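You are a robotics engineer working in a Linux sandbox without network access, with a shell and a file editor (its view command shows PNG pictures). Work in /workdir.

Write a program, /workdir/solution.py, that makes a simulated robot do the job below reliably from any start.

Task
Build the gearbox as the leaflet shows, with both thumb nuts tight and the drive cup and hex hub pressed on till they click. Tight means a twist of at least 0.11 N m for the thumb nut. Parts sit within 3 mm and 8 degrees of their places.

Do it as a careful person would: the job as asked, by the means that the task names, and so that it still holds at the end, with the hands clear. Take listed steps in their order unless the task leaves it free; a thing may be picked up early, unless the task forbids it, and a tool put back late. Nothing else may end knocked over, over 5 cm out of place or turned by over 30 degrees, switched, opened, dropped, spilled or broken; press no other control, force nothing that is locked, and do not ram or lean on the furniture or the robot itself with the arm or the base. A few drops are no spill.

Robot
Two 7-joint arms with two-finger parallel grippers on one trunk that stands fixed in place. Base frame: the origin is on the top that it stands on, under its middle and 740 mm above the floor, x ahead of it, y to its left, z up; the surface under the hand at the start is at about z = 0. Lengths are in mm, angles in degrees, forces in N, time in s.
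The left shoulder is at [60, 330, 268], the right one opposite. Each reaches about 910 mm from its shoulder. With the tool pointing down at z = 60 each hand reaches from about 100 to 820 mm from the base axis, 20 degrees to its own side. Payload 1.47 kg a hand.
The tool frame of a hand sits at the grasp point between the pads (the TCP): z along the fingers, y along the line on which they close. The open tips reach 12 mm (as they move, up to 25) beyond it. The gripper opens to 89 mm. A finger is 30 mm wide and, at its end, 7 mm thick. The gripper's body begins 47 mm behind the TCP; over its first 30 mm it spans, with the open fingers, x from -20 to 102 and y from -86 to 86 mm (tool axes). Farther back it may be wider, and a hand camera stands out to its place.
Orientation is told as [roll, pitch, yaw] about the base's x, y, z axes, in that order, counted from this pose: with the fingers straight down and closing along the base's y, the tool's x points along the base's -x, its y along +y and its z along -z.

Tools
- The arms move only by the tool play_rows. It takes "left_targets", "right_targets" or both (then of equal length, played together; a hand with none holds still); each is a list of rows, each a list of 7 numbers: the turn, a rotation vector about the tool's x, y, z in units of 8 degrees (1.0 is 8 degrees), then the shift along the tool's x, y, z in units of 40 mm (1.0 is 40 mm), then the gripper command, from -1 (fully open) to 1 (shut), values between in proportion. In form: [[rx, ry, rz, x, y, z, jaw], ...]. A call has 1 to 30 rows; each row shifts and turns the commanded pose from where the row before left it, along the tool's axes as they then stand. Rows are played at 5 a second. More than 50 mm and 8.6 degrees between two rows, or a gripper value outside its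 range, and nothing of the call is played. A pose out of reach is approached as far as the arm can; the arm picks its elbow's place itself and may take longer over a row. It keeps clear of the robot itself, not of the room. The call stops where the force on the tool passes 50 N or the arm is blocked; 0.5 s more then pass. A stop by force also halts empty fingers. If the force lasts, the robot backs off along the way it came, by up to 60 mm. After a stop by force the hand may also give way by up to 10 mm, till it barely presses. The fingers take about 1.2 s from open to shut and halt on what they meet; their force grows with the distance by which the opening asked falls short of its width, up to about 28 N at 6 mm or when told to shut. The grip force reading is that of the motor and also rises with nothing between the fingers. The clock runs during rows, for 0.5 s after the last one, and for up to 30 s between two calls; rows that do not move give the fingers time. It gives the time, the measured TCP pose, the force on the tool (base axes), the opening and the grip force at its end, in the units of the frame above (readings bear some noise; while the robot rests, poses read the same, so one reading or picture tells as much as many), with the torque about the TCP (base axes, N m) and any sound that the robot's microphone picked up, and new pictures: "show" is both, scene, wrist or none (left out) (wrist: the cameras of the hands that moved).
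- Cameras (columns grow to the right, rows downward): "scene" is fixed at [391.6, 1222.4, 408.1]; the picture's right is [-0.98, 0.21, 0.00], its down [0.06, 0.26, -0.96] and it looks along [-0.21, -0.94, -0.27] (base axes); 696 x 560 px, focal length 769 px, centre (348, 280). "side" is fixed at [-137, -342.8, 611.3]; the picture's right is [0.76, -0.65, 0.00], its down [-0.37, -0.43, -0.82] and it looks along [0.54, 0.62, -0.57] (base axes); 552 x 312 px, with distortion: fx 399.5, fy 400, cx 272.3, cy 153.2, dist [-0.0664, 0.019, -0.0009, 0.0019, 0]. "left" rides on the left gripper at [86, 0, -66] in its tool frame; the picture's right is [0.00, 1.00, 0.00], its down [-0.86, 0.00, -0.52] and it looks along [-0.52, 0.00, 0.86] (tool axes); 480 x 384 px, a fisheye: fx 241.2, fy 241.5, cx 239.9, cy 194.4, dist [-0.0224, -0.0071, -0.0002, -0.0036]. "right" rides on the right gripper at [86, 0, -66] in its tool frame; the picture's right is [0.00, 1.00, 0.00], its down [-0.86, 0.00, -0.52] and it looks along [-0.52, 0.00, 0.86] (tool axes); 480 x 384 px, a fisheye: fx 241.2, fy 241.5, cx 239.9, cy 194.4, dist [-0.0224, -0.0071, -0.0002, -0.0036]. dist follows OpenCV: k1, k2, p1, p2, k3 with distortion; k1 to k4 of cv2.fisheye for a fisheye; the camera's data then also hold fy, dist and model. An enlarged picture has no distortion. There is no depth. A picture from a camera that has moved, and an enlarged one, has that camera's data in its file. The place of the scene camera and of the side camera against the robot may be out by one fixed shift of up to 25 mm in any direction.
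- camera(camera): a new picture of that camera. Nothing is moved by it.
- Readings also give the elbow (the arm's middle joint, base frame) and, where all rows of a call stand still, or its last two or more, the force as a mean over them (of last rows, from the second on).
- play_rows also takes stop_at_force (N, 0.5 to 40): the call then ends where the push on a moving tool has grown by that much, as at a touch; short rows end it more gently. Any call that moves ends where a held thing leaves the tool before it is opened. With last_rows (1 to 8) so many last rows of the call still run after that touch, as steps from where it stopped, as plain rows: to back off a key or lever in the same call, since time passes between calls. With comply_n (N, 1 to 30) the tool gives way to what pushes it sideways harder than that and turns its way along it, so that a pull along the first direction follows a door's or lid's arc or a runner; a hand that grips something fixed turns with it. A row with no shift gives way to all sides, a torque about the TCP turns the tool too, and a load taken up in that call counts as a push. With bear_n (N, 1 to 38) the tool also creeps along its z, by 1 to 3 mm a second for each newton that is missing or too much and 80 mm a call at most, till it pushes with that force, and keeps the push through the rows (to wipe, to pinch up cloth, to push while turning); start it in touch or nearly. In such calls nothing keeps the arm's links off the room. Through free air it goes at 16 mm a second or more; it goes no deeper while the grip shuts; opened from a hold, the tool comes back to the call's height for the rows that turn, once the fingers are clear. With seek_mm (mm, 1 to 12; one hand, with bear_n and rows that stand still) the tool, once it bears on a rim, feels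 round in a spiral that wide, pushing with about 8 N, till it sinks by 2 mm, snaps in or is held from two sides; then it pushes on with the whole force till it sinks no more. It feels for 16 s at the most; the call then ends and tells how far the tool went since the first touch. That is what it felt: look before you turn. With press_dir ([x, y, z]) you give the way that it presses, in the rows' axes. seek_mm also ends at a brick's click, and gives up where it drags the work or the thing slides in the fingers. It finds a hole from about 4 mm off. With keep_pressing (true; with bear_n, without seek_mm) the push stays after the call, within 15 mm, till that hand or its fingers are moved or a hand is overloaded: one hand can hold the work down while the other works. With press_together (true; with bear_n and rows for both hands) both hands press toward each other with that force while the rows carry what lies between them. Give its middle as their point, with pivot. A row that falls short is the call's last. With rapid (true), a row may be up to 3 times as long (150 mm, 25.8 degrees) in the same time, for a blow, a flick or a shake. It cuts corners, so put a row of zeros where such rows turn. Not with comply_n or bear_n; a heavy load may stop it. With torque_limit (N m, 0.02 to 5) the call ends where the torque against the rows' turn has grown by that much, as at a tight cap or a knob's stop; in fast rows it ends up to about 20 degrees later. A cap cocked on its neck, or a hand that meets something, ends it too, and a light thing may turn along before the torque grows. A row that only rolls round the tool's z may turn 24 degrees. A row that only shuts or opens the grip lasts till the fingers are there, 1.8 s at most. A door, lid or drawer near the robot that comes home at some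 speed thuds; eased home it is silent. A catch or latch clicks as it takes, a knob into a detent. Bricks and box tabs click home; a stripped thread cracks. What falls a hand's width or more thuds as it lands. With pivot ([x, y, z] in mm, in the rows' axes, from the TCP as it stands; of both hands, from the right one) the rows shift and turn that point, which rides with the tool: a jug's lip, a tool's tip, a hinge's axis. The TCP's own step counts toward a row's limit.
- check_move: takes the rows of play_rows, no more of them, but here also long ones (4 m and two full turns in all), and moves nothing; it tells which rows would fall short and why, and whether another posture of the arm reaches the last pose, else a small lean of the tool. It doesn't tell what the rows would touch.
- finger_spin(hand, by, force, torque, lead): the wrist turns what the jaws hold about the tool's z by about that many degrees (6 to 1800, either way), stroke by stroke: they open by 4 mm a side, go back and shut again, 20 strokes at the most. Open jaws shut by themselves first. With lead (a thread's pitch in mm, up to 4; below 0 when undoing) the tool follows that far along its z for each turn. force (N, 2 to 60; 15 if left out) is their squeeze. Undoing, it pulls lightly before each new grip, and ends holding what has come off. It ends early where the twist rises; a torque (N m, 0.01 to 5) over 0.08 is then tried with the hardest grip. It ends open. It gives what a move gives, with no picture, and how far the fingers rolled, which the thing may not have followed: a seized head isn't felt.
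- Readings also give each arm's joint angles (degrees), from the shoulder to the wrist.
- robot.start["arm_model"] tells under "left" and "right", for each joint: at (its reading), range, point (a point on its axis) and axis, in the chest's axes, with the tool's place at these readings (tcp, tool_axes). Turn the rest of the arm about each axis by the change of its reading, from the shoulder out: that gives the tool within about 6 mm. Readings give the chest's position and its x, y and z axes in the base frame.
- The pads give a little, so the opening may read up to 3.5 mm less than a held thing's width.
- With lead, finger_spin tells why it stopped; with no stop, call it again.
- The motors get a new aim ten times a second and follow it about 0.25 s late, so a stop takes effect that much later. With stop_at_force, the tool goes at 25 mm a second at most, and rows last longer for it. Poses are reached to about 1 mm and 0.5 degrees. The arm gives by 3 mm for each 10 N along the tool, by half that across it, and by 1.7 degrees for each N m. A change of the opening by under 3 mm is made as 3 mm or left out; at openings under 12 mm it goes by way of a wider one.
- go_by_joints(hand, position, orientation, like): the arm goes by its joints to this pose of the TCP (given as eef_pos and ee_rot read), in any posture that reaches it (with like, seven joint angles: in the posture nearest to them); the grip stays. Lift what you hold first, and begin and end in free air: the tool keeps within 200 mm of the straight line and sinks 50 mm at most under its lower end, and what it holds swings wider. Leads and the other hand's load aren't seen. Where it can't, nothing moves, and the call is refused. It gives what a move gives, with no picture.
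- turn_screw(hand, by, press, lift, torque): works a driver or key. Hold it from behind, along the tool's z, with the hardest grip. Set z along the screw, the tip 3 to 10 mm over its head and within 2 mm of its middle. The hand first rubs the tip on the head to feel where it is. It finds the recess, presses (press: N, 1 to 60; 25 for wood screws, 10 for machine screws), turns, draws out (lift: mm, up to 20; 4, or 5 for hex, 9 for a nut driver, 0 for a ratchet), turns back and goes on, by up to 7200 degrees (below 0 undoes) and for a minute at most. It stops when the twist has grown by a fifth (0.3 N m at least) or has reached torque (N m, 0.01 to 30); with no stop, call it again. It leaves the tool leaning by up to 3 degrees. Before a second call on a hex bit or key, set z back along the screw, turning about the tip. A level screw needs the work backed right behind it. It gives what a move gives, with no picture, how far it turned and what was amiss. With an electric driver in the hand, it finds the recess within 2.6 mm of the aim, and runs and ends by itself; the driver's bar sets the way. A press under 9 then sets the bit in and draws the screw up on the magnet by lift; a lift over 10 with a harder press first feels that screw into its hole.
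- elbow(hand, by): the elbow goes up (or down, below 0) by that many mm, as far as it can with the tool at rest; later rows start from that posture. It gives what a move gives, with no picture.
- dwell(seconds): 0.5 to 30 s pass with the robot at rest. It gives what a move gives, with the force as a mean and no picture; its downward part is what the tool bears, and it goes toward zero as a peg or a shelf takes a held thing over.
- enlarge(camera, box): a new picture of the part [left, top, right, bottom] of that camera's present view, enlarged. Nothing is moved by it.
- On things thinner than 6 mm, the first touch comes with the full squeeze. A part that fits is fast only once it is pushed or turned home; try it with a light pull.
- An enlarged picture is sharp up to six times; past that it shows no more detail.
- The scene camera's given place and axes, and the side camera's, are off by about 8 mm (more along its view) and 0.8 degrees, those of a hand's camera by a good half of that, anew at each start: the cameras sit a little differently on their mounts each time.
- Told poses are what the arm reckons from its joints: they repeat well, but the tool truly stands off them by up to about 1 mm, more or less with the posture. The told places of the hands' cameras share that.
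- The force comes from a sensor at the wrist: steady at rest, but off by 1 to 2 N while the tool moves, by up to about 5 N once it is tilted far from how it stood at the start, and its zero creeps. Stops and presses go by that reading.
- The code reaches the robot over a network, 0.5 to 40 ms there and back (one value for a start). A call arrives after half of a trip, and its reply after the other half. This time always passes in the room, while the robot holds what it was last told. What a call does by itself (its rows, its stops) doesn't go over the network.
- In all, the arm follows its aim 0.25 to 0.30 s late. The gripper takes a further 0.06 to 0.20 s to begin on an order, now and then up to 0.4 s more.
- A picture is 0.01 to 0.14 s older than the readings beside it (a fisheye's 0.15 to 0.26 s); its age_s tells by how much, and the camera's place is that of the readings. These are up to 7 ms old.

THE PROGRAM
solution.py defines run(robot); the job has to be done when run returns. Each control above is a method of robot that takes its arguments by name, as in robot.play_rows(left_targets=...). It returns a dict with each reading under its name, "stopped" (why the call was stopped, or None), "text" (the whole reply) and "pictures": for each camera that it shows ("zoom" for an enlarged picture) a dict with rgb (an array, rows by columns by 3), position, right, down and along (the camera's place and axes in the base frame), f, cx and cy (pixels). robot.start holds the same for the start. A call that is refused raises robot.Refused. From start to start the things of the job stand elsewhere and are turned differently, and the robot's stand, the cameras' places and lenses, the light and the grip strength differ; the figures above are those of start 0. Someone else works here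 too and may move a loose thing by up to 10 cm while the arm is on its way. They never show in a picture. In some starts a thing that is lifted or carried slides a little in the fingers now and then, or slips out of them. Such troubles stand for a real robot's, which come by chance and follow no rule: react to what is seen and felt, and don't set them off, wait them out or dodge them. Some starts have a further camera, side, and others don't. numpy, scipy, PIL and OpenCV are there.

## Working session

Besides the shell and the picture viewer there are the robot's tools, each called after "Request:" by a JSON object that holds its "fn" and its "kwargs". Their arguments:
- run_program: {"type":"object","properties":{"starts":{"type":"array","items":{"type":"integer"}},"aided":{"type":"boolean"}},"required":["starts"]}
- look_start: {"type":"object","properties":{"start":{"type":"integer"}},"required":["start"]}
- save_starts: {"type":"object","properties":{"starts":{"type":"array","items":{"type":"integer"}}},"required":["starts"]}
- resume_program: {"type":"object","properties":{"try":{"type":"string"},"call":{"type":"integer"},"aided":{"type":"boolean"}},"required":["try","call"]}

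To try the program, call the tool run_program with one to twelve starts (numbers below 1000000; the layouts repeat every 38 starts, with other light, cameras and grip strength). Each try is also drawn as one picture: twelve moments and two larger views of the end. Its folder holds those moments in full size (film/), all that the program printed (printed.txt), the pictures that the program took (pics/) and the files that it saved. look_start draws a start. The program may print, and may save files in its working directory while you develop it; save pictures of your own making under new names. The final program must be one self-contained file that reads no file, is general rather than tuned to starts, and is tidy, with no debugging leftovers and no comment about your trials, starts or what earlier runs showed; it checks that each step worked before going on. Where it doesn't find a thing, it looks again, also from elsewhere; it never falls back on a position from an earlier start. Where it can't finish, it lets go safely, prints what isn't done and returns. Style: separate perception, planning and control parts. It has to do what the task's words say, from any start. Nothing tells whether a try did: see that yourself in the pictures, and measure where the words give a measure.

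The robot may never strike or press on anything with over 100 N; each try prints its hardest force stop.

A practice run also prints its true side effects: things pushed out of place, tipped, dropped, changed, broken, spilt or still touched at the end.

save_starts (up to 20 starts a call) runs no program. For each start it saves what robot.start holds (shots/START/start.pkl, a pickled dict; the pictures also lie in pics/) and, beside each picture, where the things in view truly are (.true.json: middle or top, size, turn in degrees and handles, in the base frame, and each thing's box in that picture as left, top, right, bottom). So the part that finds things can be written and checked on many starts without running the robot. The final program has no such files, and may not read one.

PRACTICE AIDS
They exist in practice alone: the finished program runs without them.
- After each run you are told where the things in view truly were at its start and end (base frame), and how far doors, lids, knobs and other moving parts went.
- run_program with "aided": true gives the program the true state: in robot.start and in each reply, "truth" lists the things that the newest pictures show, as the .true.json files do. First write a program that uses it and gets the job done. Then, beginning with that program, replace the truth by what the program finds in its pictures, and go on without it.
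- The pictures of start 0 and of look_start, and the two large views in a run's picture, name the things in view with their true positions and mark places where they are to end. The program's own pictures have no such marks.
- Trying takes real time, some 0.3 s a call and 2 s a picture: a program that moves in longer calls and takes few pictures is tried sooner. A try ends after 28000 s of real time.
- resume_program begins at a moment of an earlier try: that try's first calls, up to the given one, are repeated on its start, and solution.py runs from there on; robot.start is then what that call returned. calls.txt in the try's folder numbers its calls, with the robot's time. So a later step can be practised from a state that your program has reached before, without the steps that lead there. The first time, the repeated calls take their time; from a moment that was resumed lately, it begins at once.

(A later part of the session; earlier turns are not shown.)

```bash
cd /workdir && cat src/60_job.py
```

```text
# ======================================================================================
# The job
# ======================================================================================

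STRAIGHT_UP = (shift(z=LIFT),)
GROPES = ((), polygon(4, 1.3), polygon(6, 2.2))


class Job:
    """Builds the gearbox step by step. A step tells whether it is seen to be done, and is tried till it is."""

    def __init__(self, robot):
        self.bench = Bench()
        self.arms = {hand: Arm(robot, hand) for hand in HANDS}
        self.eyes = Eyes(robot, self.arms, self.bench)
        self.planner = Planner(self.arms, self.bench)
        self.lost_near, self.settled = None, []
        self.steps = [("find the kit", self.survey), ("bring the base within both hands' reach", self.place_base)]
        for seat in SEATS:
            self.steps.append((f"fit the {seat.name}", partial(self.install, seat)))
            if seat in NUTS:
                self.steps.append((f"tighten the {seat.name}", partial(self.tighten, seat)))
            if seat in CAPS:
                self.steps.append((f"press the {seat.name} home", partial(self.press, seat)))

    def run(self):
        while self.steps and self.attempt(*self.steps[0]):
            del self.steps[0]
        self.attempt("take the hands away", self.withdraw)
        print("Not done: " + "; ".join(name for name, _ in self.steps) if self.steps else "The gearbox is built.")

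    def attempt(self, name, step):
        """Tries a step till it has worked, and learns from each try that has not."""
        self.planner.forgive()
        for _ in range(14):
            try:
                self.free_hands()
                if step():
                    return True
            except Exception as failure:
                print(f"{name}: {failure if isinstance(failure, Failed) else repr(failure)}")
                self.lost_near = failure.near if isinstance(failure, Lost) else None
                if isinstance(failure, Balked):
                    self.planner.shun(failure.hand, failure.tool, failure.joints)
        return False

    # ---- getting about ----

    def go(self, hand, posture, alone=True):
        if alone:
            self.park(other_hand(hand))
        if not is_near(self.arms[hand].tool, posture.tool, 1.5, 1):
            route = self.planner.route(hand, posture)
            if not route:
                raise Balked(f"there is no free route for the {hand} arm", hand, posture.tool)
            self.arms[hand].follow(route, insist=bool(self.planner.barred[hand]))

    def park(self, hand):
        self.go(hand, self.planner.parking(hand), alone=False)

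    def free_hands(self):
        """Lets go of whatever a step that went wrong has left in the hands, and lifts them."""
        for arm in sorted(self.arms.values(), key=lambda arm: -arm.tool[2, 3]):
            if arm.way_out:
                if not arm.load:
                    arm.set_fingers(max(arm.opening, min(arm.width + 7, OPEN), 16))
                arm.back_out()
            if arm.load:
                self.set_down(arm)

    def withdraw(self):
        for hand in HANDS:
            self.park(hand)
        return True

    # ---- finding things ----

    def survey(self):
        for arm in sorted(self.arms.values(), key=lambda arm: abs(arm.tool[1, 3])):
            if not self.bench.base:
                arm.move(shift(z=max(0, 370 - arm.tool[2, 3])) @ arm.tool, step=20, settle=True)
                self.go(arm.hand, self.planner.overview(arm.hand), alone=False)
        for hand in HANDS:
            if not self.bench.base:
                self.eyes.find_leaflets(hand)
        for least, hand in itertools.product((CERTAIN, SURE), HANDS):
            if not self.bench.base:
                self.eyes.search(hand, [BASE], least=least)
        self.find(BASE)
        for hand in sorted(HANDS, key=lambda hand: -self.planner.base_distance(hand)):
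            if self.planner.base_distance(hand) < 620:
                self.calibrate(hand)
        if not self.eyes.corrections:
            raise Failed("neither camera gets near the base")
        for hand in sorted(self.eyes.corrections, key=self.planner.base_distance):
            if any(map(self.bench.missing, KINDS)):
                self.go(hand, self.planner.overview(hand))
                self.eyes.find_leaflets(hand)
                self.eyes.search(hand, KINDS, least=CERTAIN)
        self.bench.note_span()
        self.look_round(KINDS, 6)
        return True

    def calibrate(self, hand):
        """Works out how the hand's camera sits on its mount, from three views of the base."""
        sightings, eyes = [], []
        for reach in (270, 185, 225, 250, 205):
            _, posture = self.planner.lookout([hand], self.bench.heart(self.bench.base), reach, eyes)
            if posture and len(sightings) < 3:
                self.go(hand, posture)
                eyes.append(self.arms[hand].eye)
                sightings += filter(None, [self.eyes.sight_base(hand)])
        if len(sightings) >= 2:
            self.eyes.calibrate(hand, sightings)
            self.planner.hands = list(self.eyes.corrections)
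        elif len(eyes) >= 3:
            self.eyes.miss(hand, self.bench.base)

    def find(self, kind):
        """Makes sure that the place of a part of this kind is known."""
        self.look_round([kind], 14)
        if not self.bench.all(kind):
            raise Failed(f"the {kind.name} is nowhere to be seen")

    def look_round(self, kinds, most):
        """Looks for what is missing of these kinds from one place after another."""
        hands = [arm.hand for arm in self.arms.values() if arm.load] or self.planner.hands
        eyes = []
        for count, (target, reach) in enumerate(self.planner.search_targets(self.lost_near)[:most]):
            if not any(map(self.bench.missing, kinds)):
                break
            hand, posture = self.planner.lookout(hands, target, reach, eyes)
            if posture:
                self.go(hand, posture)
                eyes.append(self.arms[hand].eye)
                known = list(self.bench.things)
                self.eyes.search(hand, kinds, askew=count > 0 and len(kinds) == 1)
                self.verify([thing for thing in self.bench.things if thing not in known])
                if self.bench.span:
                    self.bench.note_span()

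    def verify(self, things):
        """Forgets those of these small parts that were a poor match and do not show from a second side."""
        for thing in things:
            hand = thing.kind.round and thing.score < CERTAIN + 0.06 and self.come_close(thing)
            if hand and not self.eyes.confirm(hand, thing):
                self.bench.forget(thing)

    def come_close(self, thing):
        """Brings a camera close to a thing from a new side; gives its hand, if there is a way."""
        hand, posture = self.planner.lookout(self.planner.hands, self.bench.heart(thing), 200,
                                             [arm.eye for arm in self.arms.values()])
        if posture:
            self.go(hand, posture)
        return hand

    # ---- carrying parts ----

    def take(self, kind, choose):
        """Takes a part of this kind in the way that choose picks, after a close look; gives the arm."""
        self.find(kind)
        things, seen_by = self.bench.all(kind), []
        for _ in range(6):
            transfer = (seen_by and choose(things, seen_by[-1:])) or choose(things, self.planner.hands)
            if not transfer:
                if things == self.bench.all(kind):
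                    self.free(things[0])
                raise Lost(f"the {kind.name} was hemmed in", self.bench.heart(things[0]))
            arm, things = self.arms[transfer.take.hand], [transfer.thing]
            if seen_by[-1:] == [arm.hand] and is_near(arm.tool, transfer.take.above.tool, 25, 20):
                break
            arm.set_fingers(transfer.take.opening)
            self.go(arm.hand, transfer.take.above)
            if seen_by[-2:] == [arm.hand] * 2:
                break
            self.examine(arm.hand, transfer.thing)
            seen_by.append(arm.hand)
        else:
            raise Failed(f"the {kind.name} looks different each time")
        self.close_on(transfer.take, transfer.hold.width, f"the {kind.name}")
        hold = replace(transfer.hold, tool=transfer.hold.tool @ inverse(transfer.take.at.tool) @ arm.tool)
        arm.load = Load(kind, self.bench.model(kind), hold)
        self.bench.things.remove(transfer.thing)
        arm.back_out()
        return arm

    def examine(self, hand, thing):
        for rack in self.bench.near(thing, RACK_DEPTHS):
            self.eyes.check_rack(hand, rack)
        self.eyes.check(hand, thing)

    def free(self, thing):
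        """Has another look at a part that the fingers cannot get round, and then makes room round it."""
        before = thing.pose
        if hand := self.come_close(thing):
            self.examine(hand, thing)
        if distance(before[:3, 3], thing.pose[:3, 3]) > 3:
            return
        if not any(map(self.shove, [thing] + self.bench.near(thing, (COVER, BASE)))):
            raise Failed(f"neither hand can get at the {thing.kind.name}")

    def shove(self, thing):
        """Slides a thing away from its neighbours with the shut fingers, and tells whether there was a way."""
        stop, push = self.planner.shove(thing)
        if stop:
            arm = self.arms[stop.hand]
            arm.set_fingers(0)
            self.go(arm.hand, stop.above)
            if arm.enter(stop):
                back = pose(-6 * unit(push[:3, 3]))
                arm.way_out = [back, shift(z=LIFT) @ back]
                arm.move(push @ stop.at.tool, step=5, stop_at_force=6)
                thing.pose = back @ arm.tool @ inverse(stop.at.tool) @ thing.pose
            arm.back_out()
            self.eyes.check(arm.hand, thing)
        return bool(stop)

    def close_on(self, stop, width, what):
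        """Comes down to a stop and shuts the fingers on something of this width."""
        arm = self.arms[stop.hand]
        arm.set_fingers(stop.opening)
        if not arm.enter(stop):
            raise Balked(f"the fingers met something on the way to {what}", stop.hand, stop.at.tool)
        arm.set_fingers(0)
        if not arm.grips(width):
            raise Balked(f"the fingers shut to {arm.width} mm on {what}", stop.hand, stop.at.tool)

    def check_load(self, arm):
        """Measures how the part lies in the fingers."""
        seen = self.eyes.check_load(arm.hand)
        if seen is None:
            raise Failed(f"the {arm.load.kind.name} does not show in the fingers")
        arm.load.hold = replace(arm.load.hold, tool=inverse(seen) @ arm.tool)

    def let_go(self, arm, opening):
        arm.load, arm.way_out = None, STRAIGHT_UP
        arm.set_fingers(opening)
        arm.back_out()

    def set_down(self, arm, goals=NO_POSES):
        """Sets the part in the hand down, on its way to these poses."""
        load = arm.load
        stop = self.planner.way_down(arm.hand, load, goals)
        self.go(arm.hand, stop.above)
        arm.move(stop.above.tool, shift(z=8) @ stop.at.tool, step=5, stop_at_force=4)
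        arm.feel(shift(z=-2) @ stop.at.tool, 3)
        self.bench.things.append(Thing(load.kind, arm.tool @ inverse(load.hold.tool)))
        self.let_go(arm, stop.opening)

    def place_base(self):
        """Makes sure that the base stands where both hands can work on it and both cameras have seen it."""
        self.find(BASE)
        if not self.planner.suits(self.bench.base.pose):
            self.move_base()
            return False
        for hand in set(HANDS) - set(self.eyes.corrections):
            self.calibrate(hand)
        return len(self.eyes.corrections) == len(HANDS)

    def move_base(self):
        places = self.planner.better_places()
        arm = self.take(BASE, partial(self.planner.way_to, places))
        self.set_down(arm, places)
        self.eyes.check(arm.hand, self.bench.base)
        for hand in (arm.hand, other_hand(arm.hand)):
            self.calibrate(hand)

    # ---- fitting parts ----

    def install(self, seat):
        """Brings a part to its seat; where one grip will not do, sets it down on the way."""
        self.find(BASE)
        if seat in self.bench.built:
            return self.inspect(seat)
        self.find(seat.kind)
        if self.bench.adopt(seat):
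            return self.inspect(seat)
        if seat.kind is BEARING and self.bench.at_seat(seat) and self.settled.count(seat) < 2:
            return self.settle(seat)
        if not self.planner.can_fit(seat, self.bench.base.pose):
            self.move_base()
            return False
        arm = self.take(seat.kind, partial(self.planner.way_to, self.planner.seat_goals(seat)))
        for asides in GROPES:
            stop = self.line_up(arm, seat)
            if not stop or (len(asides) and seat.kind.count > 1 and self.eyes.finds_in(arm.hand, seat)):
                break
            if self.lower(arm, seat, stop, asides):
                self.bench.build(seat, seat.home)
                self.let_go(arm, stop.opening)
                return self.inspect(seat, arm.hand)
            print(f"the {seat.name} did not go in")
            self.planner.shun(arm.hand, stop.at.tool)
            arm.move(stop.above.tool, step=20, settle=True)
        self.set_down(arm, self.planner.seat_goals(seat))
        return False

    def line_up(self, arm, seat):
        """Measures the part and its seat from close above; gives the stop, or None if there is none."""
        def plan():
            return self.planner.nearest(self.planner.leaves(arm.hand, arm.load.hold, self.planner.seat_goals(seat)))

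        stop = plan()
        for _ in range(4):
            if not stop:
                break
            self.go(arm.hand, self.planner.vantage(stop, 70 * (seat is LID)))
            self.check_load(arm)
            try:
                self.eyes.check(arm.hand, self.bench.base)
            except Lost as lost:
                self.planner.shun(arm.hand, stop.at.tool)
                self.lost_near = lost.near
                self.find(BASE)
                stop = plan()
                continue
            earlier, stop = stop, plan()
            if stop and is_near(earlier.above.tool, stop.above.tool, 20, 16):
                return stop
        return None

    def lower(self, arm, seat, stop, asides):
        """Lowers the part into its seat, or else this far beside it; tells whether it went in far enough."""
        def tool_at(height, aside=(0, 0)):
            return shift(*aside, height - seat.release) @ stop.at.tool

        if not is_near(arm.tool, stop.above.tool, 20, 16):
            arm.move(stop.above.tool, step=20)
        arm.move(stop.above.tool, tool_at(seat.meet + 3), step=5, stop_at_force=min(seat.force, 6))
        free = arm.push
        for aside in ((0, 0), *asides):
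            if any(aside):
                arm.move(tool_at(seat.meet + 3, aside), step=5)
            for harder in (0, 2, 4)[:2 if any(aside) else 3]:
                arm.feel(tool_at(seat.lowest, aside), seat.force + harder)
                if arm.tool[2, 3] < tool_at(seat.enough)[2, 3]:
                    if seat in CAPS:
                        arm.ease(free)
                    return True
        return False

    def come_over(self, seat, foot, opening):
        """Brings the fingertips over the part in a seat; gives the stop at which they have pushed it to this height."""
        stop = self.planner.pressing(seat, foot, opening)
        for _ in range(3):
            arm = self.arms[stop.hand]
            arm.set_fingers(opening)
            self.go(arm.hand, stop.above)
            self.eyes.check(arm.hand, self.bench.base)
            stop = self.planner.pressing(seat, foot, opening)
            if stop.hand == arm.hand and is_near(arm.tool, stop.above.tool, 20, 16):
                arm.way_out = STRAIGHT_UP
                if not arm.move(stop.above.tool, shift(z=15) @ stop.at.tool, step=5, stop_at_force=4):
                    arm.feel(shift(z=-1) @ stop.at.tool, 4)
                return stop
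        raise Failed("the base looks different each time")

    def settle(self, seat):
        """Pushes a bearing that lies askew in the mouth of its seat level, with a fingertip on each side."""
        for thing, _ in self.bench.at_seat(seat):
            self.bench.things.remove(thing)
        self.bench.build(seat, seat.home)
        self.settled.append(seat)
        stop = self.come_over(seat, seat.home, 13)
        arm = self.arms[stop.hand]
        arm.feel(shift(z=-2) @ stop.at.tool, 10)
        arm.back_out()
        return self.inspect(seat, arm.hand)

    def inspect(self, seat, hand=None):
        """Looks whether the part stands in its seat, if need be from other sides."""
        eyes = []
        for _ in range(3):
            if not hand:
                hand, posture = self.planner.lookout(HANDS, self.bench.seat_heart(seat), 190, eyes)
                if not posture:
                    break
                self.go(hand, posture)
            self.eyes.check(hand, self.bench.base)
            height = self.eyes.seated_height(hand, seat)
            if height is not None and height < seat.highest:
                if seat in NUTS + CAPS:
                    self.bench.build(seat, height)
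                return True
            eyes.append(self.arms[hand].eye)
            hand = None
        self.bench.build(seat, None)
        raise Lost(f"the {seat.name} does not stand in its place", self.bench.heart(self.bench.base))

    # ---- the thumb nuts ----

    def tighten(self, seat):
        """One hand holds the gearbox by its other end while the other turns the nut down."""
        self.find(BASE)
        if seat not in self.bench.built:
            self.install(seat)
            return False
        plan = self.planner.tightening(seat, self.bench.base.pose, self.bench.built)
        if not plan:
            self.move_base()
            return False
        holder, spinner = self.arms[plan.holder.hand], self.arms[plan.spinner.hand]
        before = self.bench.base.pose
        holder.set_fingers(plan.holder.opening)
        self.go(holder.hand, plan.holder.above)
        self.eyes.check(holder.hand, self.bench.base)
        if not is_near(before, self.bench.base.pose, 4, 3):
            return False
        self.close_on(carried(plan.holder, before, self.bench.base.pose), plan.width, "the gearbox")
        spinner.set_fingers(NUT_OPENING)
        self.go(spinner.hand, plan.spinner.above, alone=False)
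        self.eyes.check(spinner.hand, self.bench.base)
        start = plan.spinner.at.tool.copy()
        start[:2, 3] = apply(self.bench.base.pose, (seat.x, 0, NUT_GRIP_HEIGHT))[:2]
        stop = replace(plan.spinner, at=Posture(start, plan.spinner.at.joints),
                       above=Posture(shift(z=LIFT) @ start, plan.spinner.above.joints))
        self.run_down(stop, plan.arc)
        self.bench.build(seat, NUT_SEATED)
        self.let_go(spinner, NUT_OPENING)
        self.park(spinner.hand)
        self.let_go(holder, plan.holder.opening)
        return self.inspect(seat, holder.hand) and self.bench.built[seat] < NUT_SEATED + 1.5

    def run_down(self, stop, arc):
        """Turns a nut in quick strokes till it bears, and then slowly till it is tight."""
        arm = self.arms[stop.hand]
        self.close_on(stop, NUT_WIDTH, "the thumb nut")
        for _ in range(int(3600 / arc)):
            if arm.stroke(arc, NUT_OPENING, torque_limit=0.1) and self.nip_up(stop, arc):
                return
            if not arm.grips(NUT_WIDTH):
                raise Failed(f"the fingers shut to {arm.width} mm on the thumb nut")
        raise Failed("the nut turns on and on")

    def nip_up(self, stop, arc):
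        """Turns a nut by small steps till it has twice resisted enough; gives up if it still runs freely."""
        arm, twists = self.arms[stop.hand], []
        for surplus in (1.28, 1.2, 1.12):
            zero = self.grip_anew(stop, arc)
            for _ in range(7):
                arm.play(rolls(8, 4.1) + [STILL])
                twists.append(arm.twist - zero)
                if sum(twist >= surplus * NUT_TWIST for twist in twists) >= 2:
                    return True
            if max(twists) < 0.4 * NUT_TWIST:
                self.grip_anew(stop, arc)
                return False
        raise Failed(f"the fingers slip on the nut at {max(twists):.2f} N m")

    def grip_anew(self, stop, arc):
        """Goes back to the start of a stroke and grips the nut; gives the twist that the empty hand reads."""
        arm = self.arms[stop.hand]
        arm.set_fingers(NUT_OPENING)
        zero = arm.twist
        turned = wrap(heading((inverse(stop.at.tool) @ arm.aim)[:, 0]) - arc / 2) + arc / 2
        arm.play(rolls(-turned, 23.9))
        arm.move(stop.at.tool)
        zero = (zero + arm.twist) / 2
        arm.set_fingers(0)
        return zero

    # ---- the drive cup and the hex hub ----

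    def press(self, seat):
        """Presses a cap down its shaft with the shut fingertips, till it clicks."""
        self.find(BASE)
        if seat not in self.bench.built:
            self.install(seat)
            return False
        arm = self.arms[self.come_over(seat, CAP_PRESSED, 0).hand]
        snaps = arm.snaps
        for force in (15, 19, 25, 35):
            if arm.snaps == snaps:
                arm.bear(force)
        foot = arm.tool[2, 3] - tip_reach(0) - seat.kind.shape.hull[:, 2].max()
        arm.let_up()
        arm.set_fingers(40)
        self.bench.build(seat, max(foot, CAP_PRESSED))
        return self.inspect(seat, arm.hand) and abs(foot - CAP_PRESSED) < 2.2


def carried(stop, before, now):
    """The stop, moved along with a thing that has gone from one pose to another."""
    motion = now @ inverse(before)
    return replace(stop, at=Posture(motion @ stop.at.tool, stop.at.joints),
                   above=Posture(motion @ stop.above.tool, stop.above.joints))


def run(robot):
    Job(robot).run()
```

Request:
{"fn": "run_program", "kwargs": {"starts": [1171,1175,1140,1141,1143,1145,1149,1152,1156,1161,1166,1173]}}

```text
start 1171: the program ran to its end; ended at 816 s after 467 calls; force stops 0; side effects: none; picture: runs/053_start1171/film.png
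truly, at the start (base frame, mm): gearbox base middle [315.0, 358.0, 27.0], turned -101.0 degrees; skate bearing middle [174.0, 554.0, 17.0], turned -117.0 degrees; skate bearing middle [155.0, 516.0, 17.0], turned -117.0 degrees; skate bearing middle [136.0, 479.0, 17.0], turned -117.0 degrees; skate bearing middle [212.0, 534.0, 17.0], turned -117.0 degrees; skate bearing middle [192.0, 497.0, 17.0], turned -117.0 degrees; skate bearing middle [173.0, 460.0, 17.0], turned -117.0 degrees; input gear middle [310.0, 216.0, 28.0], turned 100.0 degrees; cluster gear middle [154.0, 262.0, 21.0], turned -56.0 degrees; output gear middle [394.0, 232.0, 28.0], turned 55.0 degrees; gearbox cover middle [332.0, 592.0, 16.0], turned -71.0 degrees; thumb nut middle [365.0, 151.0, 7.0], turned -58.0 degrees; thumb nut middle [314.0, -10.0, 7.0], turned -100.0 degrees; drive cup middle [105.0, 157.0, 8.0], turned -155.0 degrees; hex hub middle [429.0, 346.0, 8.0], turned -88.0 degrees; leaflet middle [622.0, 287.0, 133.0], turned -92.0 degrees
truly, at the end (base frame, mm): gearbox base middle [314.0, 363.0, 27.0], turned -105.0 degrees; skate bearing middle [307.0, 336.0, 41.0], turned 105.0 degrees; skate bearing middle [315.0, 367.0, 41.0], turned -75.0 degrees; skate bearing middle [323.0, 396.0, 41.0], turned -89.0 degrees; skate bearing middle [307.0, 336.0, 9.0], turned -49.0 degrees; skate bearing middle [315.0, 367.0, 9.0], turned -76.0 degrees; skate bearing middle [323.0, 397.0, 9.0], turned -78.0 degrees; input gear middle [323.0, 396.0, 33.0], turned -161.0 degrees; cluster gear middle [315.0, 367.0, 26.0], turned -60.0 degrees; output gear middle [307.0, 337.0, 33.0], turned 32.0 degrees; gearbox cover middle [314.0, 363.0, 26.0], turned -105.0 degrees; thumb nut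 middle [331.0, 424.0, 49.0], turned -71.0 degrees; thumb nut middle [298.0, 303.0, 49.0], turned -126.0 degrees; drive cup middle [323.0, 396.0, 58.0], turned -89.0 degrees; hex hub middle [307.0, 336.0, 57.0], turned -90.0 degrees; filament spool middle [584.0, -332.0, 96.0], turned 50.0 degrees
The gearbox is built.

start 1175: the program ran to its end; ended at 918 s after 544 calls; force stops 0; side effects: none; picture: runs/053_start1175/film.png
truly, at the start (base frame, mm): gearbox base middle [372.0, -67.0, 27.0], turned 62.0 degrees; skate bearing middle [162.0, 244.0, 17.0], turned -75.0 degrees; skate bearing middle [173.0, 204.0, 17.0], turned -75.0 degrees; skate bearing middle [184.0, 163.0, 17.0], turned -75.0 degrees; skate bearing middle [202.0, 255.0, 17.0], turned -75.0 degrees; skate bearing middle [213.0, 215.0, 17.0], turned -75.0 degrees; skate bearing middle [225.0, 174.0, 17.0], turned -75.0 degrees; input gear middle [287.0, -209.0, 28.0], turned -148.0 degrees; cluster gear middle [176.0, -138.0, 20.0], turned 57.0 degrees; output gear middle [396.0, -248.0, 28.0], turned -114.0 degrees; gearbox cover middle [307.0, 230.0, 16.0], turned 85.0 degrees; thumb nut middle [242.0, -48.0, 7.0], turned 151.0 degrees; thumb nut middle [286.0, 12.0, 7.0], turned 69.0 degrees; drive cup middle [462.0, -122.0, 8.0], turned 10.0 degrees; hex hub middle [162.0, 28.0, 8.0], turned 70.0 degrees; leaflet middle [597.0, 1.0, 133.0], turned -88.0 degrees
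truly, at the end (base frame, mm): gearbox base middle [374.0, -71.0, 27.0], turned 59.0 degrees; skate bearing middle [388.0, -46.0, 41.0], turned -1.0 degrees; skate bearing middle [356.0, -100.0, 41.0], turned 29.0 degrees; skate bearing middle [372.0, -73.0, 9.0], turned -107.0 degrees; skate bearing middle [372.0, -73.0, 41.0], turned 6.0 degrees; skate bearing middle [388.0, -46.0, 9.0], turned -32.0 degrees; skate bearing middle [357.0, -100.0, 9.0], turned 178.0 degrees; input gear middle [356.0, -100.0, 33.0], turned -89.0 degrees; cluster gear middle [372.0, -73.0, 26.0], turned -1.0 degrees; output gear middle [388.0, -46.0, 33.0], turned -131.0 degrees; gearbox cover middle [374.0, -71.0, 26.0], turned 59.0 degrees; thumb nut middle [406.0, -16.0, 49.0], turned 99.0 degrees; thumb nut middle [341.0, -125.0, 49.0], turned 89.0 degrees; drive cup middle [356.0, -100.0, 58.0], turned 59.0 degrees; hex hub middle [388.0, -47.0, 57.0], turned 121.0 degrees; shock body middle [300.0, 670.0, 75.0], turned -90.0 degrees
the OUT bearing in the cover did not go in
the drive cup did not go in
the drive cup did not go in
the drive cup did not go in
The gearbox is built.

start 1140: the program ran to its end; ended at 838 s after 471 calls; force stops 0; side effects: none; picture: runs/053_start1140/film.png
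truly, at the start (base frame, mm): gearbox base middle [304.0, 238.0, 27.0], turned -77.0 degrees; skate bearing middle [199.0, 475.0, 17.0], turned -66.0 degrees; skate bearing middle [216.0, 437.0, 17.0], turned -66.0 degrees; skate bearing middle [233.0, 398.0, 17.0], turned -66.0 degrees; skate bearing middle [237.0, 492.0, 17.0], turned -66.0 degrees; skate bearing middle [254.0, 454.0, 17.0], turned -66.0 degrees; skate bearing middle [271.0, 415.0, 17.0], turned -66.0 degrees; input gear middle [224.0, 185.0, 28.0], turned 62.0 degrees; cluster gear middle [390.0, 162.0, 21.0], turned 3.0 degrees; output gear middle [406.0, 245.0, 28.0], turned -132.0 degrees; gearbox cover middle [400.0, 378.0, 16.0], turned 10.0 degrees; thumb nut middle [558.0, -24.0, 7.0], turned 44.0 degrees; thumb nut middle [117.0, 134.0, 7.0], turned 76.0 degrees; drive cup middle [172.0, 337.0, 8.0], turned -54.0 degrees; hex hub middle [449.0, 100.0, 8.0], turned 61.0 degrees; gear rack middle [245.0, 45.0, 6.0], turned -90.0 degrees
truly, at the end (base frame, mm): gearbox base middle [301.0, 238.0, 27.0], turned -78.0 degrees; skate bearing middle [301.0, 241.0, 41.0], turned -142.0 degrees; skate bearing middle [307.0, 210.0, 9.0], turned -131.0 degrees; skate bearing middle [294.0, 272.0, 9.0], turned -109.0 degrees; skate bearing middle [307.0, 210.0, 41.0], turned -168.0 degrees; skate bearing middle [295.0, 272.0, 41.0], turned -47.0 degrees; skate bearing middle [301.0, 241.0, 9.0], turned -80.0 degrees; input gear middle [294.0, 272.0, 33.0], turned 135.0 degrees; cluster gear middle [301.0, 241.0, 26.0], turned -14.0 degrees; output gear middle [307.0, 210.0, 33.0], turned -163.0 degrees; gearbox cover middle [301.0, 238.0, 26.0], turned -78.0 degrees; thumb nut middle [315.0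, 177.0, 49.0], turned 50.0 degrees; thumb nut middle [288.0, 300.0, 49.0], turned -7.0 degrees; drive cup middle [294.0, 272.0, 58.0], turned -1.0 degrees; hex hub middle [307.0, 210.0, 57.0], turned -90.0 degrees; filament spool middle [584.0, -432.0, 96.0], turned 50.0 degrees
The gearbox is built.

start 1141: the program ran to its end; ended at 949 s after 555 calls; force stops 0; side effects: none; picture: runs/053_start1141/film.png
truly, at the start (base frame, mm): gearbox base middle [295.0, 129.0, 27.0], turned -151.0 degrees; skate bearing middle [357.0, 352.0, 17.0], turned -85.0 degrees; skate bearing middle [360.0, 310.0, 17.0], turned -85.0 degrees; skate bearing middle [364.0, 268.0, 17.0], turned -85.0 degrees; skate bearing middle [398.0, 355.0, 17.0], turned -85.0 degrees; skate bearing middle [402.0, 313.0, 17.0], turned -85.0 degrees; skate bearing middle [406.0, 272.0, 17.0], turned -85.0 degrees; input gear middle [416.0, 188.0, 28.0], turned -123.0 degrees; cluster gear middle [189.0, -16.0, 20.0], turned -85.0 degrees; output gear middle [223.0, -211.0, 28.0], turned -154.0 degrees; gearbox cover middle [241.0, 396.0, 16.0], turned 6.0 degrees; thumb nut middle [324.0, -124.0, 7.0], turned 99.0 degrees; thumb nut middle [482.0, 251.0, 7.0], turned -23.0 degrees; drive cup middle [456.0, -47.0, 8.0], turned 5.0 degrees; hex hub middle [404.0, 10.0, 8.0], turned 51.0 degrees; bearing rack middle [381.0, 312.0, 9.0], turned -85.0 degrees
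truly, at the end (base frame, mm): gearbox base middle [307.0, 122.0, 27.0], turned -149.0 degrees; skate bearing middle [310.0, 123.0, 41.0], turned 140.0 degrees; skate bearing middle [283.0, 108.0, 9.0], turned -157.0 degrees; skate bearing middle [336.0, 139.0, 9.0], turned -115.0 degrees; skate bearing middle [283.0, 107.0, 41.0], turned -128.0 degrees; skate bearing middle [337.0, 139.0, 41.0], turned -118.0 degrees; skate bearing middle [309.0, 123.0, 9.0], turned -127.0 degrees; input gear middle [337.0, 139.0, 33.0], turned -136.0 degrees; cluster gear middle [310.0, 123.0, 26.0], turned -78.0 degrees; output gear middle [283.0, 107.0, 33.0], turned 71.0 degrees; gearbox cover middle [307.0, 122.0, 26.0], turned -149.0 degrees; thumb nut middle [253.0, 90.0, 49.0], turned -179.0 degrees; thumb nut middle [361.0, 154.0, 49.0], turned -78.0 degrees; drive cup middle [337.0, 139.0, 58.0], turned -88.0 degrees; hex hub middle [283.0, 107.0, 57.0], turned -45.0 degrees; shock body middle [300.0, 770.0, 75.0], turned -90.0 degrees
fit the output gear: the fingers shut to 0.0 mm on the output gear
fit the output gear: the output gear is not where it was
the output gear did not go in
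fit the output gear: a move of the right arm was refused: it found no way there; nothing moved
fit the cover: the cover left the fingers
the cover did not go in
fit the IN bearing in the cover: the bearing left the fingers
The gearbox is built.

start 1143: the program ran to its end; ended at 713 s after 410 calls; force stops 0; side effects: none; picture: runs/053_start1143/film.png
truly, at the start (base frame, mm): gearbox base middle [271.0, 96.0, 27.0], turned -115.0 degrees; skate bearing middle [120.0, 249.0, 17.0], turned -89.0 degrees; skate bearing middle [121.0, 207.0, 17.0], turned -89.0 degrees; skate bearing middle [122.0, 165.0, 17.0], turned -89.0 degrees; skate bearing middle [162.0, 250.0, 17.0], turned -89.0 degrees; skate bearing middle [163.0, 208.0, 17.0], turned -89.0 degrees; skate bearing middle [164.0, 166.0, 17.0], turned -89.0 degrees; input gear middle [81.0, 38.0, 28.0], turned -112.0 degrees; cluster gear middle [12.0, 149.0, 21.0], turned -88.0 degrees; output gear middle [309.0, -275.0, 28.0], turned 113.0 degrees; gearbox cover middle [335.0, 297.0, 16.0], turned -84.0 degrees; thumb nut middle [323.0, -191.0, 7.0], turned -80.0 degrees; thumb nut middle [347.0, -21.0, 7.0], turned 28.0 degrees; drive cup middle [33.0, -139.0, 8.0], turned -94.0 degrees; hex hub middle [298.0, -142.0, 8.0], turned -156.0 degrees; leaflet middle [529.0, 34.0, 133.0], turned -91.0 degrees
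truly, at the end (base frame, mm): gearbox base middle [276.0, 90.0, 27.0], turned -116.0 degrees; skate bearing middle [120.0, 249.0, 17.0], turned -89.0 degrees; skate bearing middle [121.0, 207.0, 17.0], turned -89.0 degrees; skate bearing middle [263.0, 65.0, 9.0], turned -14.0 degrees; skate bearing middle [162.0, 250.0, 17.0], turned -89.0 degrees; skate bearing middle [277.0, 93.0, 9.0], turned -134.0 degrees; skate bearing middle [291.0, 121.0, 9.0], turned -56.0 degrees; input gear middle [291.0, 121.0, 33.0], turned -173.0 degrees; cluster gear middle [265.0, -53.0, 14.0], turned 40.0 degrees; output gear middle [309.0, -275.0, 28.0], turned 113.0 degrees; gearbox cover middle [335.0, 297.0, 16.0], turned -84.0 degrees; thumb nut middle [323.0, -191.0, 7.0], turned -80.0 degrees; thumb nut middle [347.0, -21.0, 7.0], turned 28.0 degrees; drive cup middle [33.0, -139.0, 8.0], turned -94.0 degrees; hex hub middle [298.0, -142.0, 8.0], turned -156.0 degrees; shock body middle [200.0, 670.0, 75.0], turned -90.0 degrees
the middle bearing in the base did not go in
the middle bearing in the base did not go in
the OUT bearing in the base did not go in
the OUT bearing in the base did not go in
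the OUT bearing in the base did not go in
fit the cluster gear: the fingers shut to 0.0 mm on the cluster gear
fit the cluster gear: the cluster gear is not where it was
fit the cluster gear: the cluster gear left the fingers
Not done: fit the cluster gear; fit the output gear; fit the cover; fit the IN thumb nut; tighten the IN thumb nut; fit the OUT thumb nut; tighten the OUT thumb nut; fit the IN bearing in the cover; fit the middle bearing in the cover; fit the OUT bearing in the cover; fit the drive cup; press the drive cup home; fit the hex hub; press the hex hub home

start 1145: the program ran to its end; ended at 844 s after 484 calls; force stops 0; side effects: none; picture: runs/053_start1145/film.png
truly, at the start (base frame, mm): gearbox base middle [383.0, -478.0, 27.0], turned -107.0 degrees; skate bearing middle [211.0, 82.0, 17.0], turned -115.0 degrees; skate bearing middle [193.0, 44.0, 17.0], turned -115.0 degrees; skate bearing middle [175.0, 6.0, 17.0], turned -115.0 degrees; skate bearing middle [249.0, 64.0, 17.0], turned -115.0 degrees; skate bearing middle [231.0, 26.0, 17.0], turned -115.0 degrees; skate bearing middle [213.0, -12.0, 17.0], turned -115.0 degrees; input gear middle [148.0, -399.0, 28.0], turned 12.0 degrees; cluster gear middle [390.0, -180.0, 21.0], turned -96.0 degrees; output gear middle [221.0, -151.0, 28.0], turned -91.0 degrees; gearbox cover middle [380.0, -80.0, 16.0], turned -162.0 degrees; thumb nut middle [332.0, -347.0, 7.0], turned -133.0 degrees; thumb nut middle [168.0, -92.0, 7.0], turned 127.0 degrees; drive cup middle [486.0, -287.0, 8.0], turned 176.0 degrees; hex hub middle [465.0, -223.0, 8.0], turned 132.0 degrees; leaflet middle [619.0, -220.0, 133.0], turned -90.0 degrees
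truly, at the end (base frame, mm): gearbox base middle [343.0, 20.0, 27.0], turned 30.0 degrees; skate bearing middle [313.0, 3.0, 41.0], turned -117.0 degrees; skate bearing middle [341.0, 19.0, 41.0], turned -120.0 degrees; skate bearing middle [368.0, 34.0, 41.0], turned -150.0 degrees; skate bearing middle [313.0, 3.0, 9.0], turned -105.0 degrees; skate bearing middle [340.0, 19.0, 9.0], turned -74.0 degrees; skate bearing middle [368.0, 34.0, 9.0], turned -55.0 degrees; input gear middle [313.0, 3.0, 33.0], turned 41.0 degrees; cluster gear middle [341.0, 19.0, 26.0], turned -126.0 degrees; output gear middle [368.0, 34.0, 33.0], turned -136.0 degrees; gearbox cover middle [343.0, 20.0, 26.0], turned 30.0 degrees; thumb nut middle [398.0, 51.0, 49.0], turned -157.0 degrees; thumb nut middle [288.0, -11.0, 49.0], turned 14.0 degrees; drive cup middle [314.0, 3.0, 58.0], turned -46.0 degrees; hex hub middle [368.0, 34.0, 57.0], turned -150.0 degrees; shock body middle [300.0, 470.0, 75.0], turned -90.0 degrees
The gearbox is built.

start 1149: the program ran to its end; ended at 808 s after 484 calls; force stops 0; side effects: none; picture: runs/053_start1149/film.png
truly, at the start (base frame, mm): gearbox base middle [222.0, -91.0, 27.0], turned -171.0 degrees; skate bearing middle [301.0, 124.0, 17.0], turned -73.0 degrees; skate bearing middle [313.0, 84.0, 17.0], turned -73.0 degrees; skate bearing middle [325.0, 44.0, 17.0], turned -73.0 degrees; skate bearing middle [341.0, 136.0, 17.0], turned -73.0 degrees; skate bearing middle [353.0, 96.0, 17.0], turned -73.0 degrees; skate bearing middle [365.0, 56.0, 17.0], turned -73.0 degrees; input gear middle [325.0, -223.0, 28.0], turned -73.0 degrees; cluster gear middle [478.0, -115.0, 21.0], turned -44.0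 degrees; output gear middle [389.0, -299.0, 28.0], turned 9.0 degrees; gearbox cover middle [176.0, 76.0, 16.0], turned 126.0 degrees; thumb nut middle [328.0, -327.0, 7.0], turned 175.0 degrees; thumb nut middle [174.0, -298.0, 7.0], turned 23.0 degrees; drive cup middle [380.0, -44.0, 8.0], turned -11.0 degrees; hex hub middle [367.0, -92.0, 8.0], turned 14.0 degrees; leaflet middle [630.0, -69.0, 133.0], turned -90.0 degrees
truly, at the end (base frame, mm): gearbox base middle [224.0, -89.0, 27.0], turned -174.0 degrees; skate bearing middle [227.0, -89.0, 41.0], turned -75.0 degrees; skate bearing middle [227.0, -89.0, 9.0], turned -171.0 degrees; skate bearing middle [258.0, -85.0, 9.0], turned -48.0 degrees; skate bearing middle [195.0, -92.0, 41.0], turned -69.0 degrees; skate bearing middle [258.0, -85.0, 41.0], turned -146.0 degrees; skate bearing middle [195.0, -92.0, 9.0], turned 26.0 degrees; input gear middle [258.0, -85.0, 33.0], turned 14.0 degrees; cluster gear middle [227.0, -89.0, 26.0], turned 13.0 degrees; output gear middle [195.0, -92.0, 33.0], turned 155.0 degrees; gearbox cover middle [223.0, -89.0, 26.0], turned -174.0 degrees; thumb nut middle [161.0, -96.0, 49.0], turned -1.0 degrees; thumb nut middle [286.0, -82.0, 49.0], turned -34.0 degrees; drive cup middle [258.0, -85.0, 58.0], turned -75.0 degrees; hex hub middle [195.0, -92.0, 57.0], turned -31.0 degrees; shock body middle [300.0, 570.0, 75.0], turned -90.0 degrees
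fit the OUT bearing in the cover: the OUT bearing in the cover does not stand in its place
fit the OUT bearing in the cover: the OUT bearing in the cover does not stand in its place
The gearbox is built.

start 1152: the program ran to its end; ended at 958 s after 548 calls; force stops 0; side effects: none; picture: runs/053_start1152/film.png
truly, at the start (base frame, mm): gearbox base middle [120.0, 36.0, 27.0], turned 84.0 degrees; skate bearing middle [234.0, 62.0, 17.0], turned -90.0 degrees; skate bearing middle [234.0, 20.0, 17.0], turned -90.0 degrees; skate bearing middle [234.0, -22.0, 17.0], turned -90.0 degrees; skate bearing middle [276.0, 62.0, 17.0], turned -90.0 degrees; skate bearing middle [276.0, 20.0, 17.0], turned -90.0 degrees; skate bearing middle [276.0, -22.0, 17.0], turned -90.0 degrees; input gear middle [205.0, -180.0, 28.0], turned 139.0 degrees; cluster gear middle [351.0, -72.0, 21.0], turned -170.0 degrees; output gear middle [414.0, -355.0, 28.0], turned -72.0 degrees; gearbox cover middle [439.0, -62.0, 16.0], turned 99.0 degrees; thumb nut middle [262.0, -175.0, 7.0], turned -171.0 degrees; thumb nut middle [422.0, -442.0, 7.0], turned -92.0 degrees; drive cup middle [110.0, -414.0, 8.0], turned 17.0 degrees; hex hub middle [278.0, -508.0, 8.0], turned -154.0 degrees; bearing rack middle [255.0, 20.0, 9.0], turned -90.0 degrees
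truly, at the end (base frame, mm): gearbox base middle [392.0, 54.0, 27.0], turned -150.0 degrees; skate bearing middle [422.0, 71.0, 41.0], turned -79.0 degrees; skate bearing middle [395.0, 55.0, 41.0], turned -15.0 degrees; skate bearing middle [368.0, 39.0, 41.0], turned -149.0 degrees; skate bearing middle [422.0, 71.0, 9.0], turned -74.0 degrees; skate bearing middle [395.0, 55.0, 9.0], turned -72.0 degrees; skate bearing middle [368.0, 39.0, 9.0], turned -75.0 degrees; input gear middle [422.0, 71.0, 33.0], turned 157.0 degrees; cluster gear middle [395.0, 55.0, 26.0], turned 175.0 degrees; output gear middle [368.0, 39.0, 33.0], turned 33.0 degrees; gearbox cover middle [392.0, 53.0, 26.0], turned -150.0 degrees; thumb nut middle [446.0, 85.0, 49.0], turned 108.0 degrees; thumb nut middle [338.0, 22.0, 49.0], turned -162.0 degrees; drive cup middle [422.0, 71.0, 58.0], turned -127.0 degrees; hex hub middle [368.0, 39.0, 57.0], turned -89.0 degrees; shock body middle [300.0, 470.0, 75.0], turned -90.0 degrees
The gearbox is built.

start 1156: the program ran to its end; ended at 933 s after 514 calls; force stops 0; side effects: none; picture: runs/053_start1156/film.png
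truly, at the start (base frame, mm): gearbox base middle [322.0, 470.0, 27.0], turned 90.0 degrees; skate bearing middle [162.0, 555.0, 17.0], turned -90.0 degrees; skate bearing middle [163.0, 513.0, 17.0], turned -90.0 degrees; skate bearing middle [163.0, 471.0, 17.0], turned -90.0 degrees; skate bearing middle [204.0, 555.0, 17.0], turned -90.0 degrees; skate bearing middle [205.0, 513.0, 17.0], turned -90.0 degrees; skate bearing middle [205.0, 471.0, 17.0], turned -90.0 degrees; input gear middle [403.0, 124.0, 28.0], turned 39.0 degrees; cluster gear middle [237.0, 365.0, 21.0], turned -84.0 degrees; output gear middle [63.0, 180.0, 28.0], turned -105.0 degrees; gearbox cover middle [378.0, 300.0, 16.0], turned 75.0 degrees; thumb nut middle [455.0, 56.0, 7.0], turned 128.0 degrees; thumb nut middle [274.0, 277.0, 7.0], turned -11.0 degrees; drive cup middle [139.0, 404.0, 8.0], turned -145.0 degrees; hex hub middle [406.0, 32.0, 8.0], turned -67.0 degrees; leaflet middle [611.0, 232.0, 133.0], turned -93.0 degrees
truly, at the end (base frame, mm): gearbox base middle [288.0, -4.0, 27.0], turned 0.0 degrees; skate bearing middle [317.0, -3.0, 41.0], turned 0.0 degrees; skate bearing middle [254.0, -4.0, 41.0], turned -107.0 degrees; skate bearing middle [285.0, -3.0, 9.0], turned -120.0 degrees; skate bearing middle [285.0, -3.0, 41.0], turned 105.0 degrees; skate bearing middle [316.0, -3.0, 9.0], turned -163.0 degrees; skate bearing middle [253.0, -4.0, 9.0], turned -120.0 degrees; input gear middle [254.0, -4.0, 33.0], turned -36.0 degrees; cluster gear middle [285.0, -3.0, 26.0], turned -84.0 degrees; output gear middle [317.0, -3.0, 33.0], turned -15.0 degrees; gearbox cover middle [288.0, -3.0, 26.0], turned 0.0 degrees; thumb nut middle [225.0, -4.0, 49.0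], turned 29.0 degrees; thumb nut middle [351.0, -3.0, 49.0], turned 8.0 degrees; drive cup middle [254.0, -4.0, 58.0], turned 65.0 degrees; hex hub middle [317.0, -3.0, 57.0], turned -90.0 degrees; filament spool middle [584.0, -332.0, 96.0], turned 50.0 degrees
The gearbox is built.

start 1161: the program ran to its end; ended at 2380 s after 1094 calls; force stops 0; side effects: none; picture: runs/053_start1161/film.png
truly, at the start (base frame, mm): gearbox base middle [423.0, -292.0, 27.0], turned -136.0 degrees; skate bearing middle [205.0, -7.0, 17.0], turned -101.0 degrees; skate bearing middle [197.0, -48.0, 17.0], turned -101.0 degrees; skate bearing middle [189.0, -89.0, 17.0], turned -101.0 degrees; skate bearing middle [246.0, -15.0, 17.0], turned -101.0 degrees; skate bearing middle [238.0, -56.0, 17.0], turned -101.0 degrees; skate bearing middle [230.0, -97.0, 17.0], turned -101.0 degrees; input gear middle [437.0, -397.0, 28.0], turned 104.0 degrees; cluster gear middle [265.0, -273.0, 21.0], turned -132.0 degrees; output gear middle [434.0, -506.0, 28.0], turned 13.0 degrees; gearbox cover middle [418.0, -70.0, 16.0], turned 8.0 degrees; thumb nut middle [162.0, -295.0, 7.0], turned 18.0 degrees; thumb nut middle [219.0, -587.0, 7.0], turned 9.0 degrees; drive cup middle [227.0, -150.0, 8.0], turned 108.0 degrees; hex hub middle [340.0, -174.0, 8.0], turned -133.0 degrees; leaflet middle [618.0, -326.0, 133.0], turned -88.0 degrees
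truly, at the end (base frame, mm): gearbox base middle [426.0, -290.0, 27.0], turned -140.0 degrees; skate bearing middle [405.0, -308.0, 41.0], turned 133.0 degrees; skate bearing middle [428.0, -288.0, 41.0], turned 77.0 degrees; skate bearing middle [404.0, -308.0, 9.0], turned 64.0 degrees; skate bearing middle [452.0, -268.0, 41.0], turned 130.0 degrees; skate bearing middle [428.0, -288.0, 9.0], turned -139.0 degrees; skate bearing middle [452.0, -268.0, 9.0], turned -140.0 degrees; input gear middle [452.0, -268.0, 33.0], turned 101.0 degrees; cluster gear middle [428.0, -288.0, 26.0], turned -105.0 degrees; output gear middle [404.0, -309.0, 33.0], turned 151.0 degrees; gearbox cover middle [426.0, -290.0, 26.0], turned -140.0 degrees; thumb nut middle [474.0, -250.0, 49.0], turned -126.0 degrees; thumb nut middle [378.0, -331.0, 49.0], turned 118.0 degrees; drive cup middle [452.0, -268.0, 58.0], turned 135.0 degrees; hex hub middle [405.0, -309.0, 57.0], turned -149.0 degrees; gear rack middle [245.0, -455.0, 6.0], turned -90.0 degrees
fit the output gear: the output gear left the fingers
fit the output gear: the output gear is nowhere to be seen
fit the output gear: the output gear is nowhere to be seen
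fit the output gear: the output gear is nowhere to be seen
fit the output gear: the output gear is nowhere to be seen
fit the output gear: the output gear is nowhere to be seen
fit the output gear: the output gear is nowhere to be seen
fit the output gear: the output gear is nowhere to be seen
the output gear did not go in
The gearbox is built.

start 1166: the program ran to its end; ended at 875 s after 512 calls; force stops 0; side effects: none; picture: runs/053_start1166/film.png
truly, at the start (base frame, mm): gearbox base middle [375.0, -255.0, 27.0], turned 31.0 degrees; skate bearing middle [260.0, -19.0, 17.0], turned -92.0 degrees; skate bearing middle [259.0, -61.0, 17.0], turned -92.0 degrees; skate bearing middle [258.0, -103.0, 17.0], turned -92.0 degrees; skate bearing middle [302.0, -21.0, 17.0], turned -92.0 degrees; skate bearing middle [301.0, -63.0, 17.0], turned -92.0 degrees; skate bearing middle [300.0, -105.0, 17.0], turned -92.0 degrees; input gear middle [372.0, -378.0, 28.0], turned 141.0 degrees; cluster gear middle [124.0, -500.0, 21.0], turned 155.0 degrees; output gear middle [338.0, -478.0, 28.0], turned 6.0 degrees; gearbox cover middle [461.0, -51.0, 16.0], turned 169.0 degrees; thumb nut middle [366.0, -140.0, 7.0], turned -162.0 degrees; thumb nut middle [390.0, -433.0, 7.0], turned -175.0 degrees; drive cup middle [417.0, -379.0, 8.0], turned -46.0 degrees; hex hub middle [83.0, -421.0, 8.0], turned 175.0 degrees; gear rack middle [245.0, -455.0, 6.0], turned -90.0 degrees
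truly, at the end (base frame, mm): gearbox base middle [371.0, -253.0, 27.0], turned 31.0 degrees; skate bearing middle [395.0, -238.0, 41.0], turned -47.0 degrees; skate bearing middle [342.0, -270.0, 41.0], turned -150.0 degrees; skate bearing middle [368.0, -254.0, 9.0], turned -165.0 degrees; skate bearing middle [368.0, -255.0, 41.0], turned -48.0 degrees; skate bearing middle [395.0, -238.0, 9.0], turned 42.0 degrees; skate bearing middle [341.0, -270.0, 9.0], turned -120.0 degrees; input gear middle [341.0, -270.0, 33.0], turned -160.0 degrees; cluster gear middle [368.0, -255.0, 26.0], turned 168.0 degrees; output gear middle [395.0, -238.0, 33.0], turned 79.0 degrees; gearbox cover middle [371.0, -253.0, 26.0], turned 32.0 degrees; thumb nut middle [317.0, -286.0, 49.0], turned 143.0 degrees; thumb nut middle [424.0, -220.0, 49.0], turned 128.0 degrees; drive cup middle [342.0, -270.0, 58.0], turned 120.0 degrees; hex hub middle [395.0, -238.0, 57.0], turned 59.0 degrees; long spring middle [350.0, 495.0, 23.0], turned -90.0 degrees
fit the cover: the fingers met something on the way to the cover
fit the cover: the cover is not where it was
fit the hex hub: a move of the right arm was refused: it found no way there; nothing moved
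The gearbox is built.

start 1173: the program ran to its end; ended at 856 s after 497 calls; force stops 0; side effects: none; picture: runs/053_start1173/film.png
truly, at the start (base frame, mm): gearbox base middle [345.0, 292.0, 27.0], turned -107.0 degrees; skate bearing middle [240.0, 496.0, 17.0], turned -95.0 degrees; skate bearing middle [237.0, 454.0, 17.0], turned -95.0 degrees; skate bearing middle [233.0, 412.0, 17.0], turned -95.0 degrees; skate bearing middle [282.0, 492.0, 17.0], turned -95.0 degrees; skate bearing middle [278.0, 450.0, 17.0], turned -95.0 degrees; skate bearing middle [275.0, 409.0, 17.0], turned -95.0 degrees; input gear middle [448.0, -69.0, 28.0], turned -136.0 degrees; cluster gear middle [148.0, 175.0, 21.0], turned 139.0 degrees; output gear middle [169.0, 266.0, 28.0], turned -139.0 degrees; gearbox cover middle [494.0, 457.0, 16.0], turned 50.0 degrees; thumb nut middle [262.0, 247.0, 7.0], turned 142.0 degrees; thumb nut middle [86.0, 107.0, 7.0], turned 163.0 degrees; drive cup middle [342.0, -4.0, 8.0], turned 44.0 degrees; hex hub middle [314.0, 118.0, 8.0], turned -15.0 degrees; leaflet middle [618.0, 147.0, 133.0], turned -92.0 degrees
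truly, at the end (base frame, mm): gearbox base middle [344.0, 292.0, 27.0], turned -108.0 degrees; skate bearing middle [335.0, 265.0, 41.0], turned -168.0 degrees; skate bearing middle [355.0, 325.0, 41.0], turned -91.0 degrees; skate bearing middle [345.0, 295.0, 9.0], turned -138.0 degrees; skate bearing middle [345.0, 295.0, 41.0], turned -168.0 degrees; skate bearing middle [335.0, 265.0, 9.0], turned 140.0 degrees; skate bearing middle [355.0, 325.0, 9.0], turned -82.0 degrees; input gear middle [355.0, 325.0, 33.0], turned -18.0 degrees; cluster gear middle [345.0, 295.0, 26.0], turned 138.0 degrees; output gear middle [335.0, 265.0, 33.0], turned -180.0 degrees; gearbox cover middle [344.0, 292.0, 26.0], turned -108.0 degrees; thumb nut middle [363.0, 352.0, 49.0], turned -173.0 degrees; thumb nut middle [324.0, 232.0, 49.0], turned 94.0 degrees; drive cup middle [355.0, 325.0, 59.0], turned -75.0 degrees; hex hub middle [335.0, 265.0, 57.0], turned -120.0 degrees; filament spool middle [584.0, -432.0, 96.0], turned 50.0 degrees
fit the output gear: the fingers shut to 0.0 mm on the output gear
fit the output gear: the output gear is not where it was
the IN thumb nut did not go in
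fit the hex hub: a move of the right arm was refused: it found no way there; nothing moved
The gearbox is built.
```

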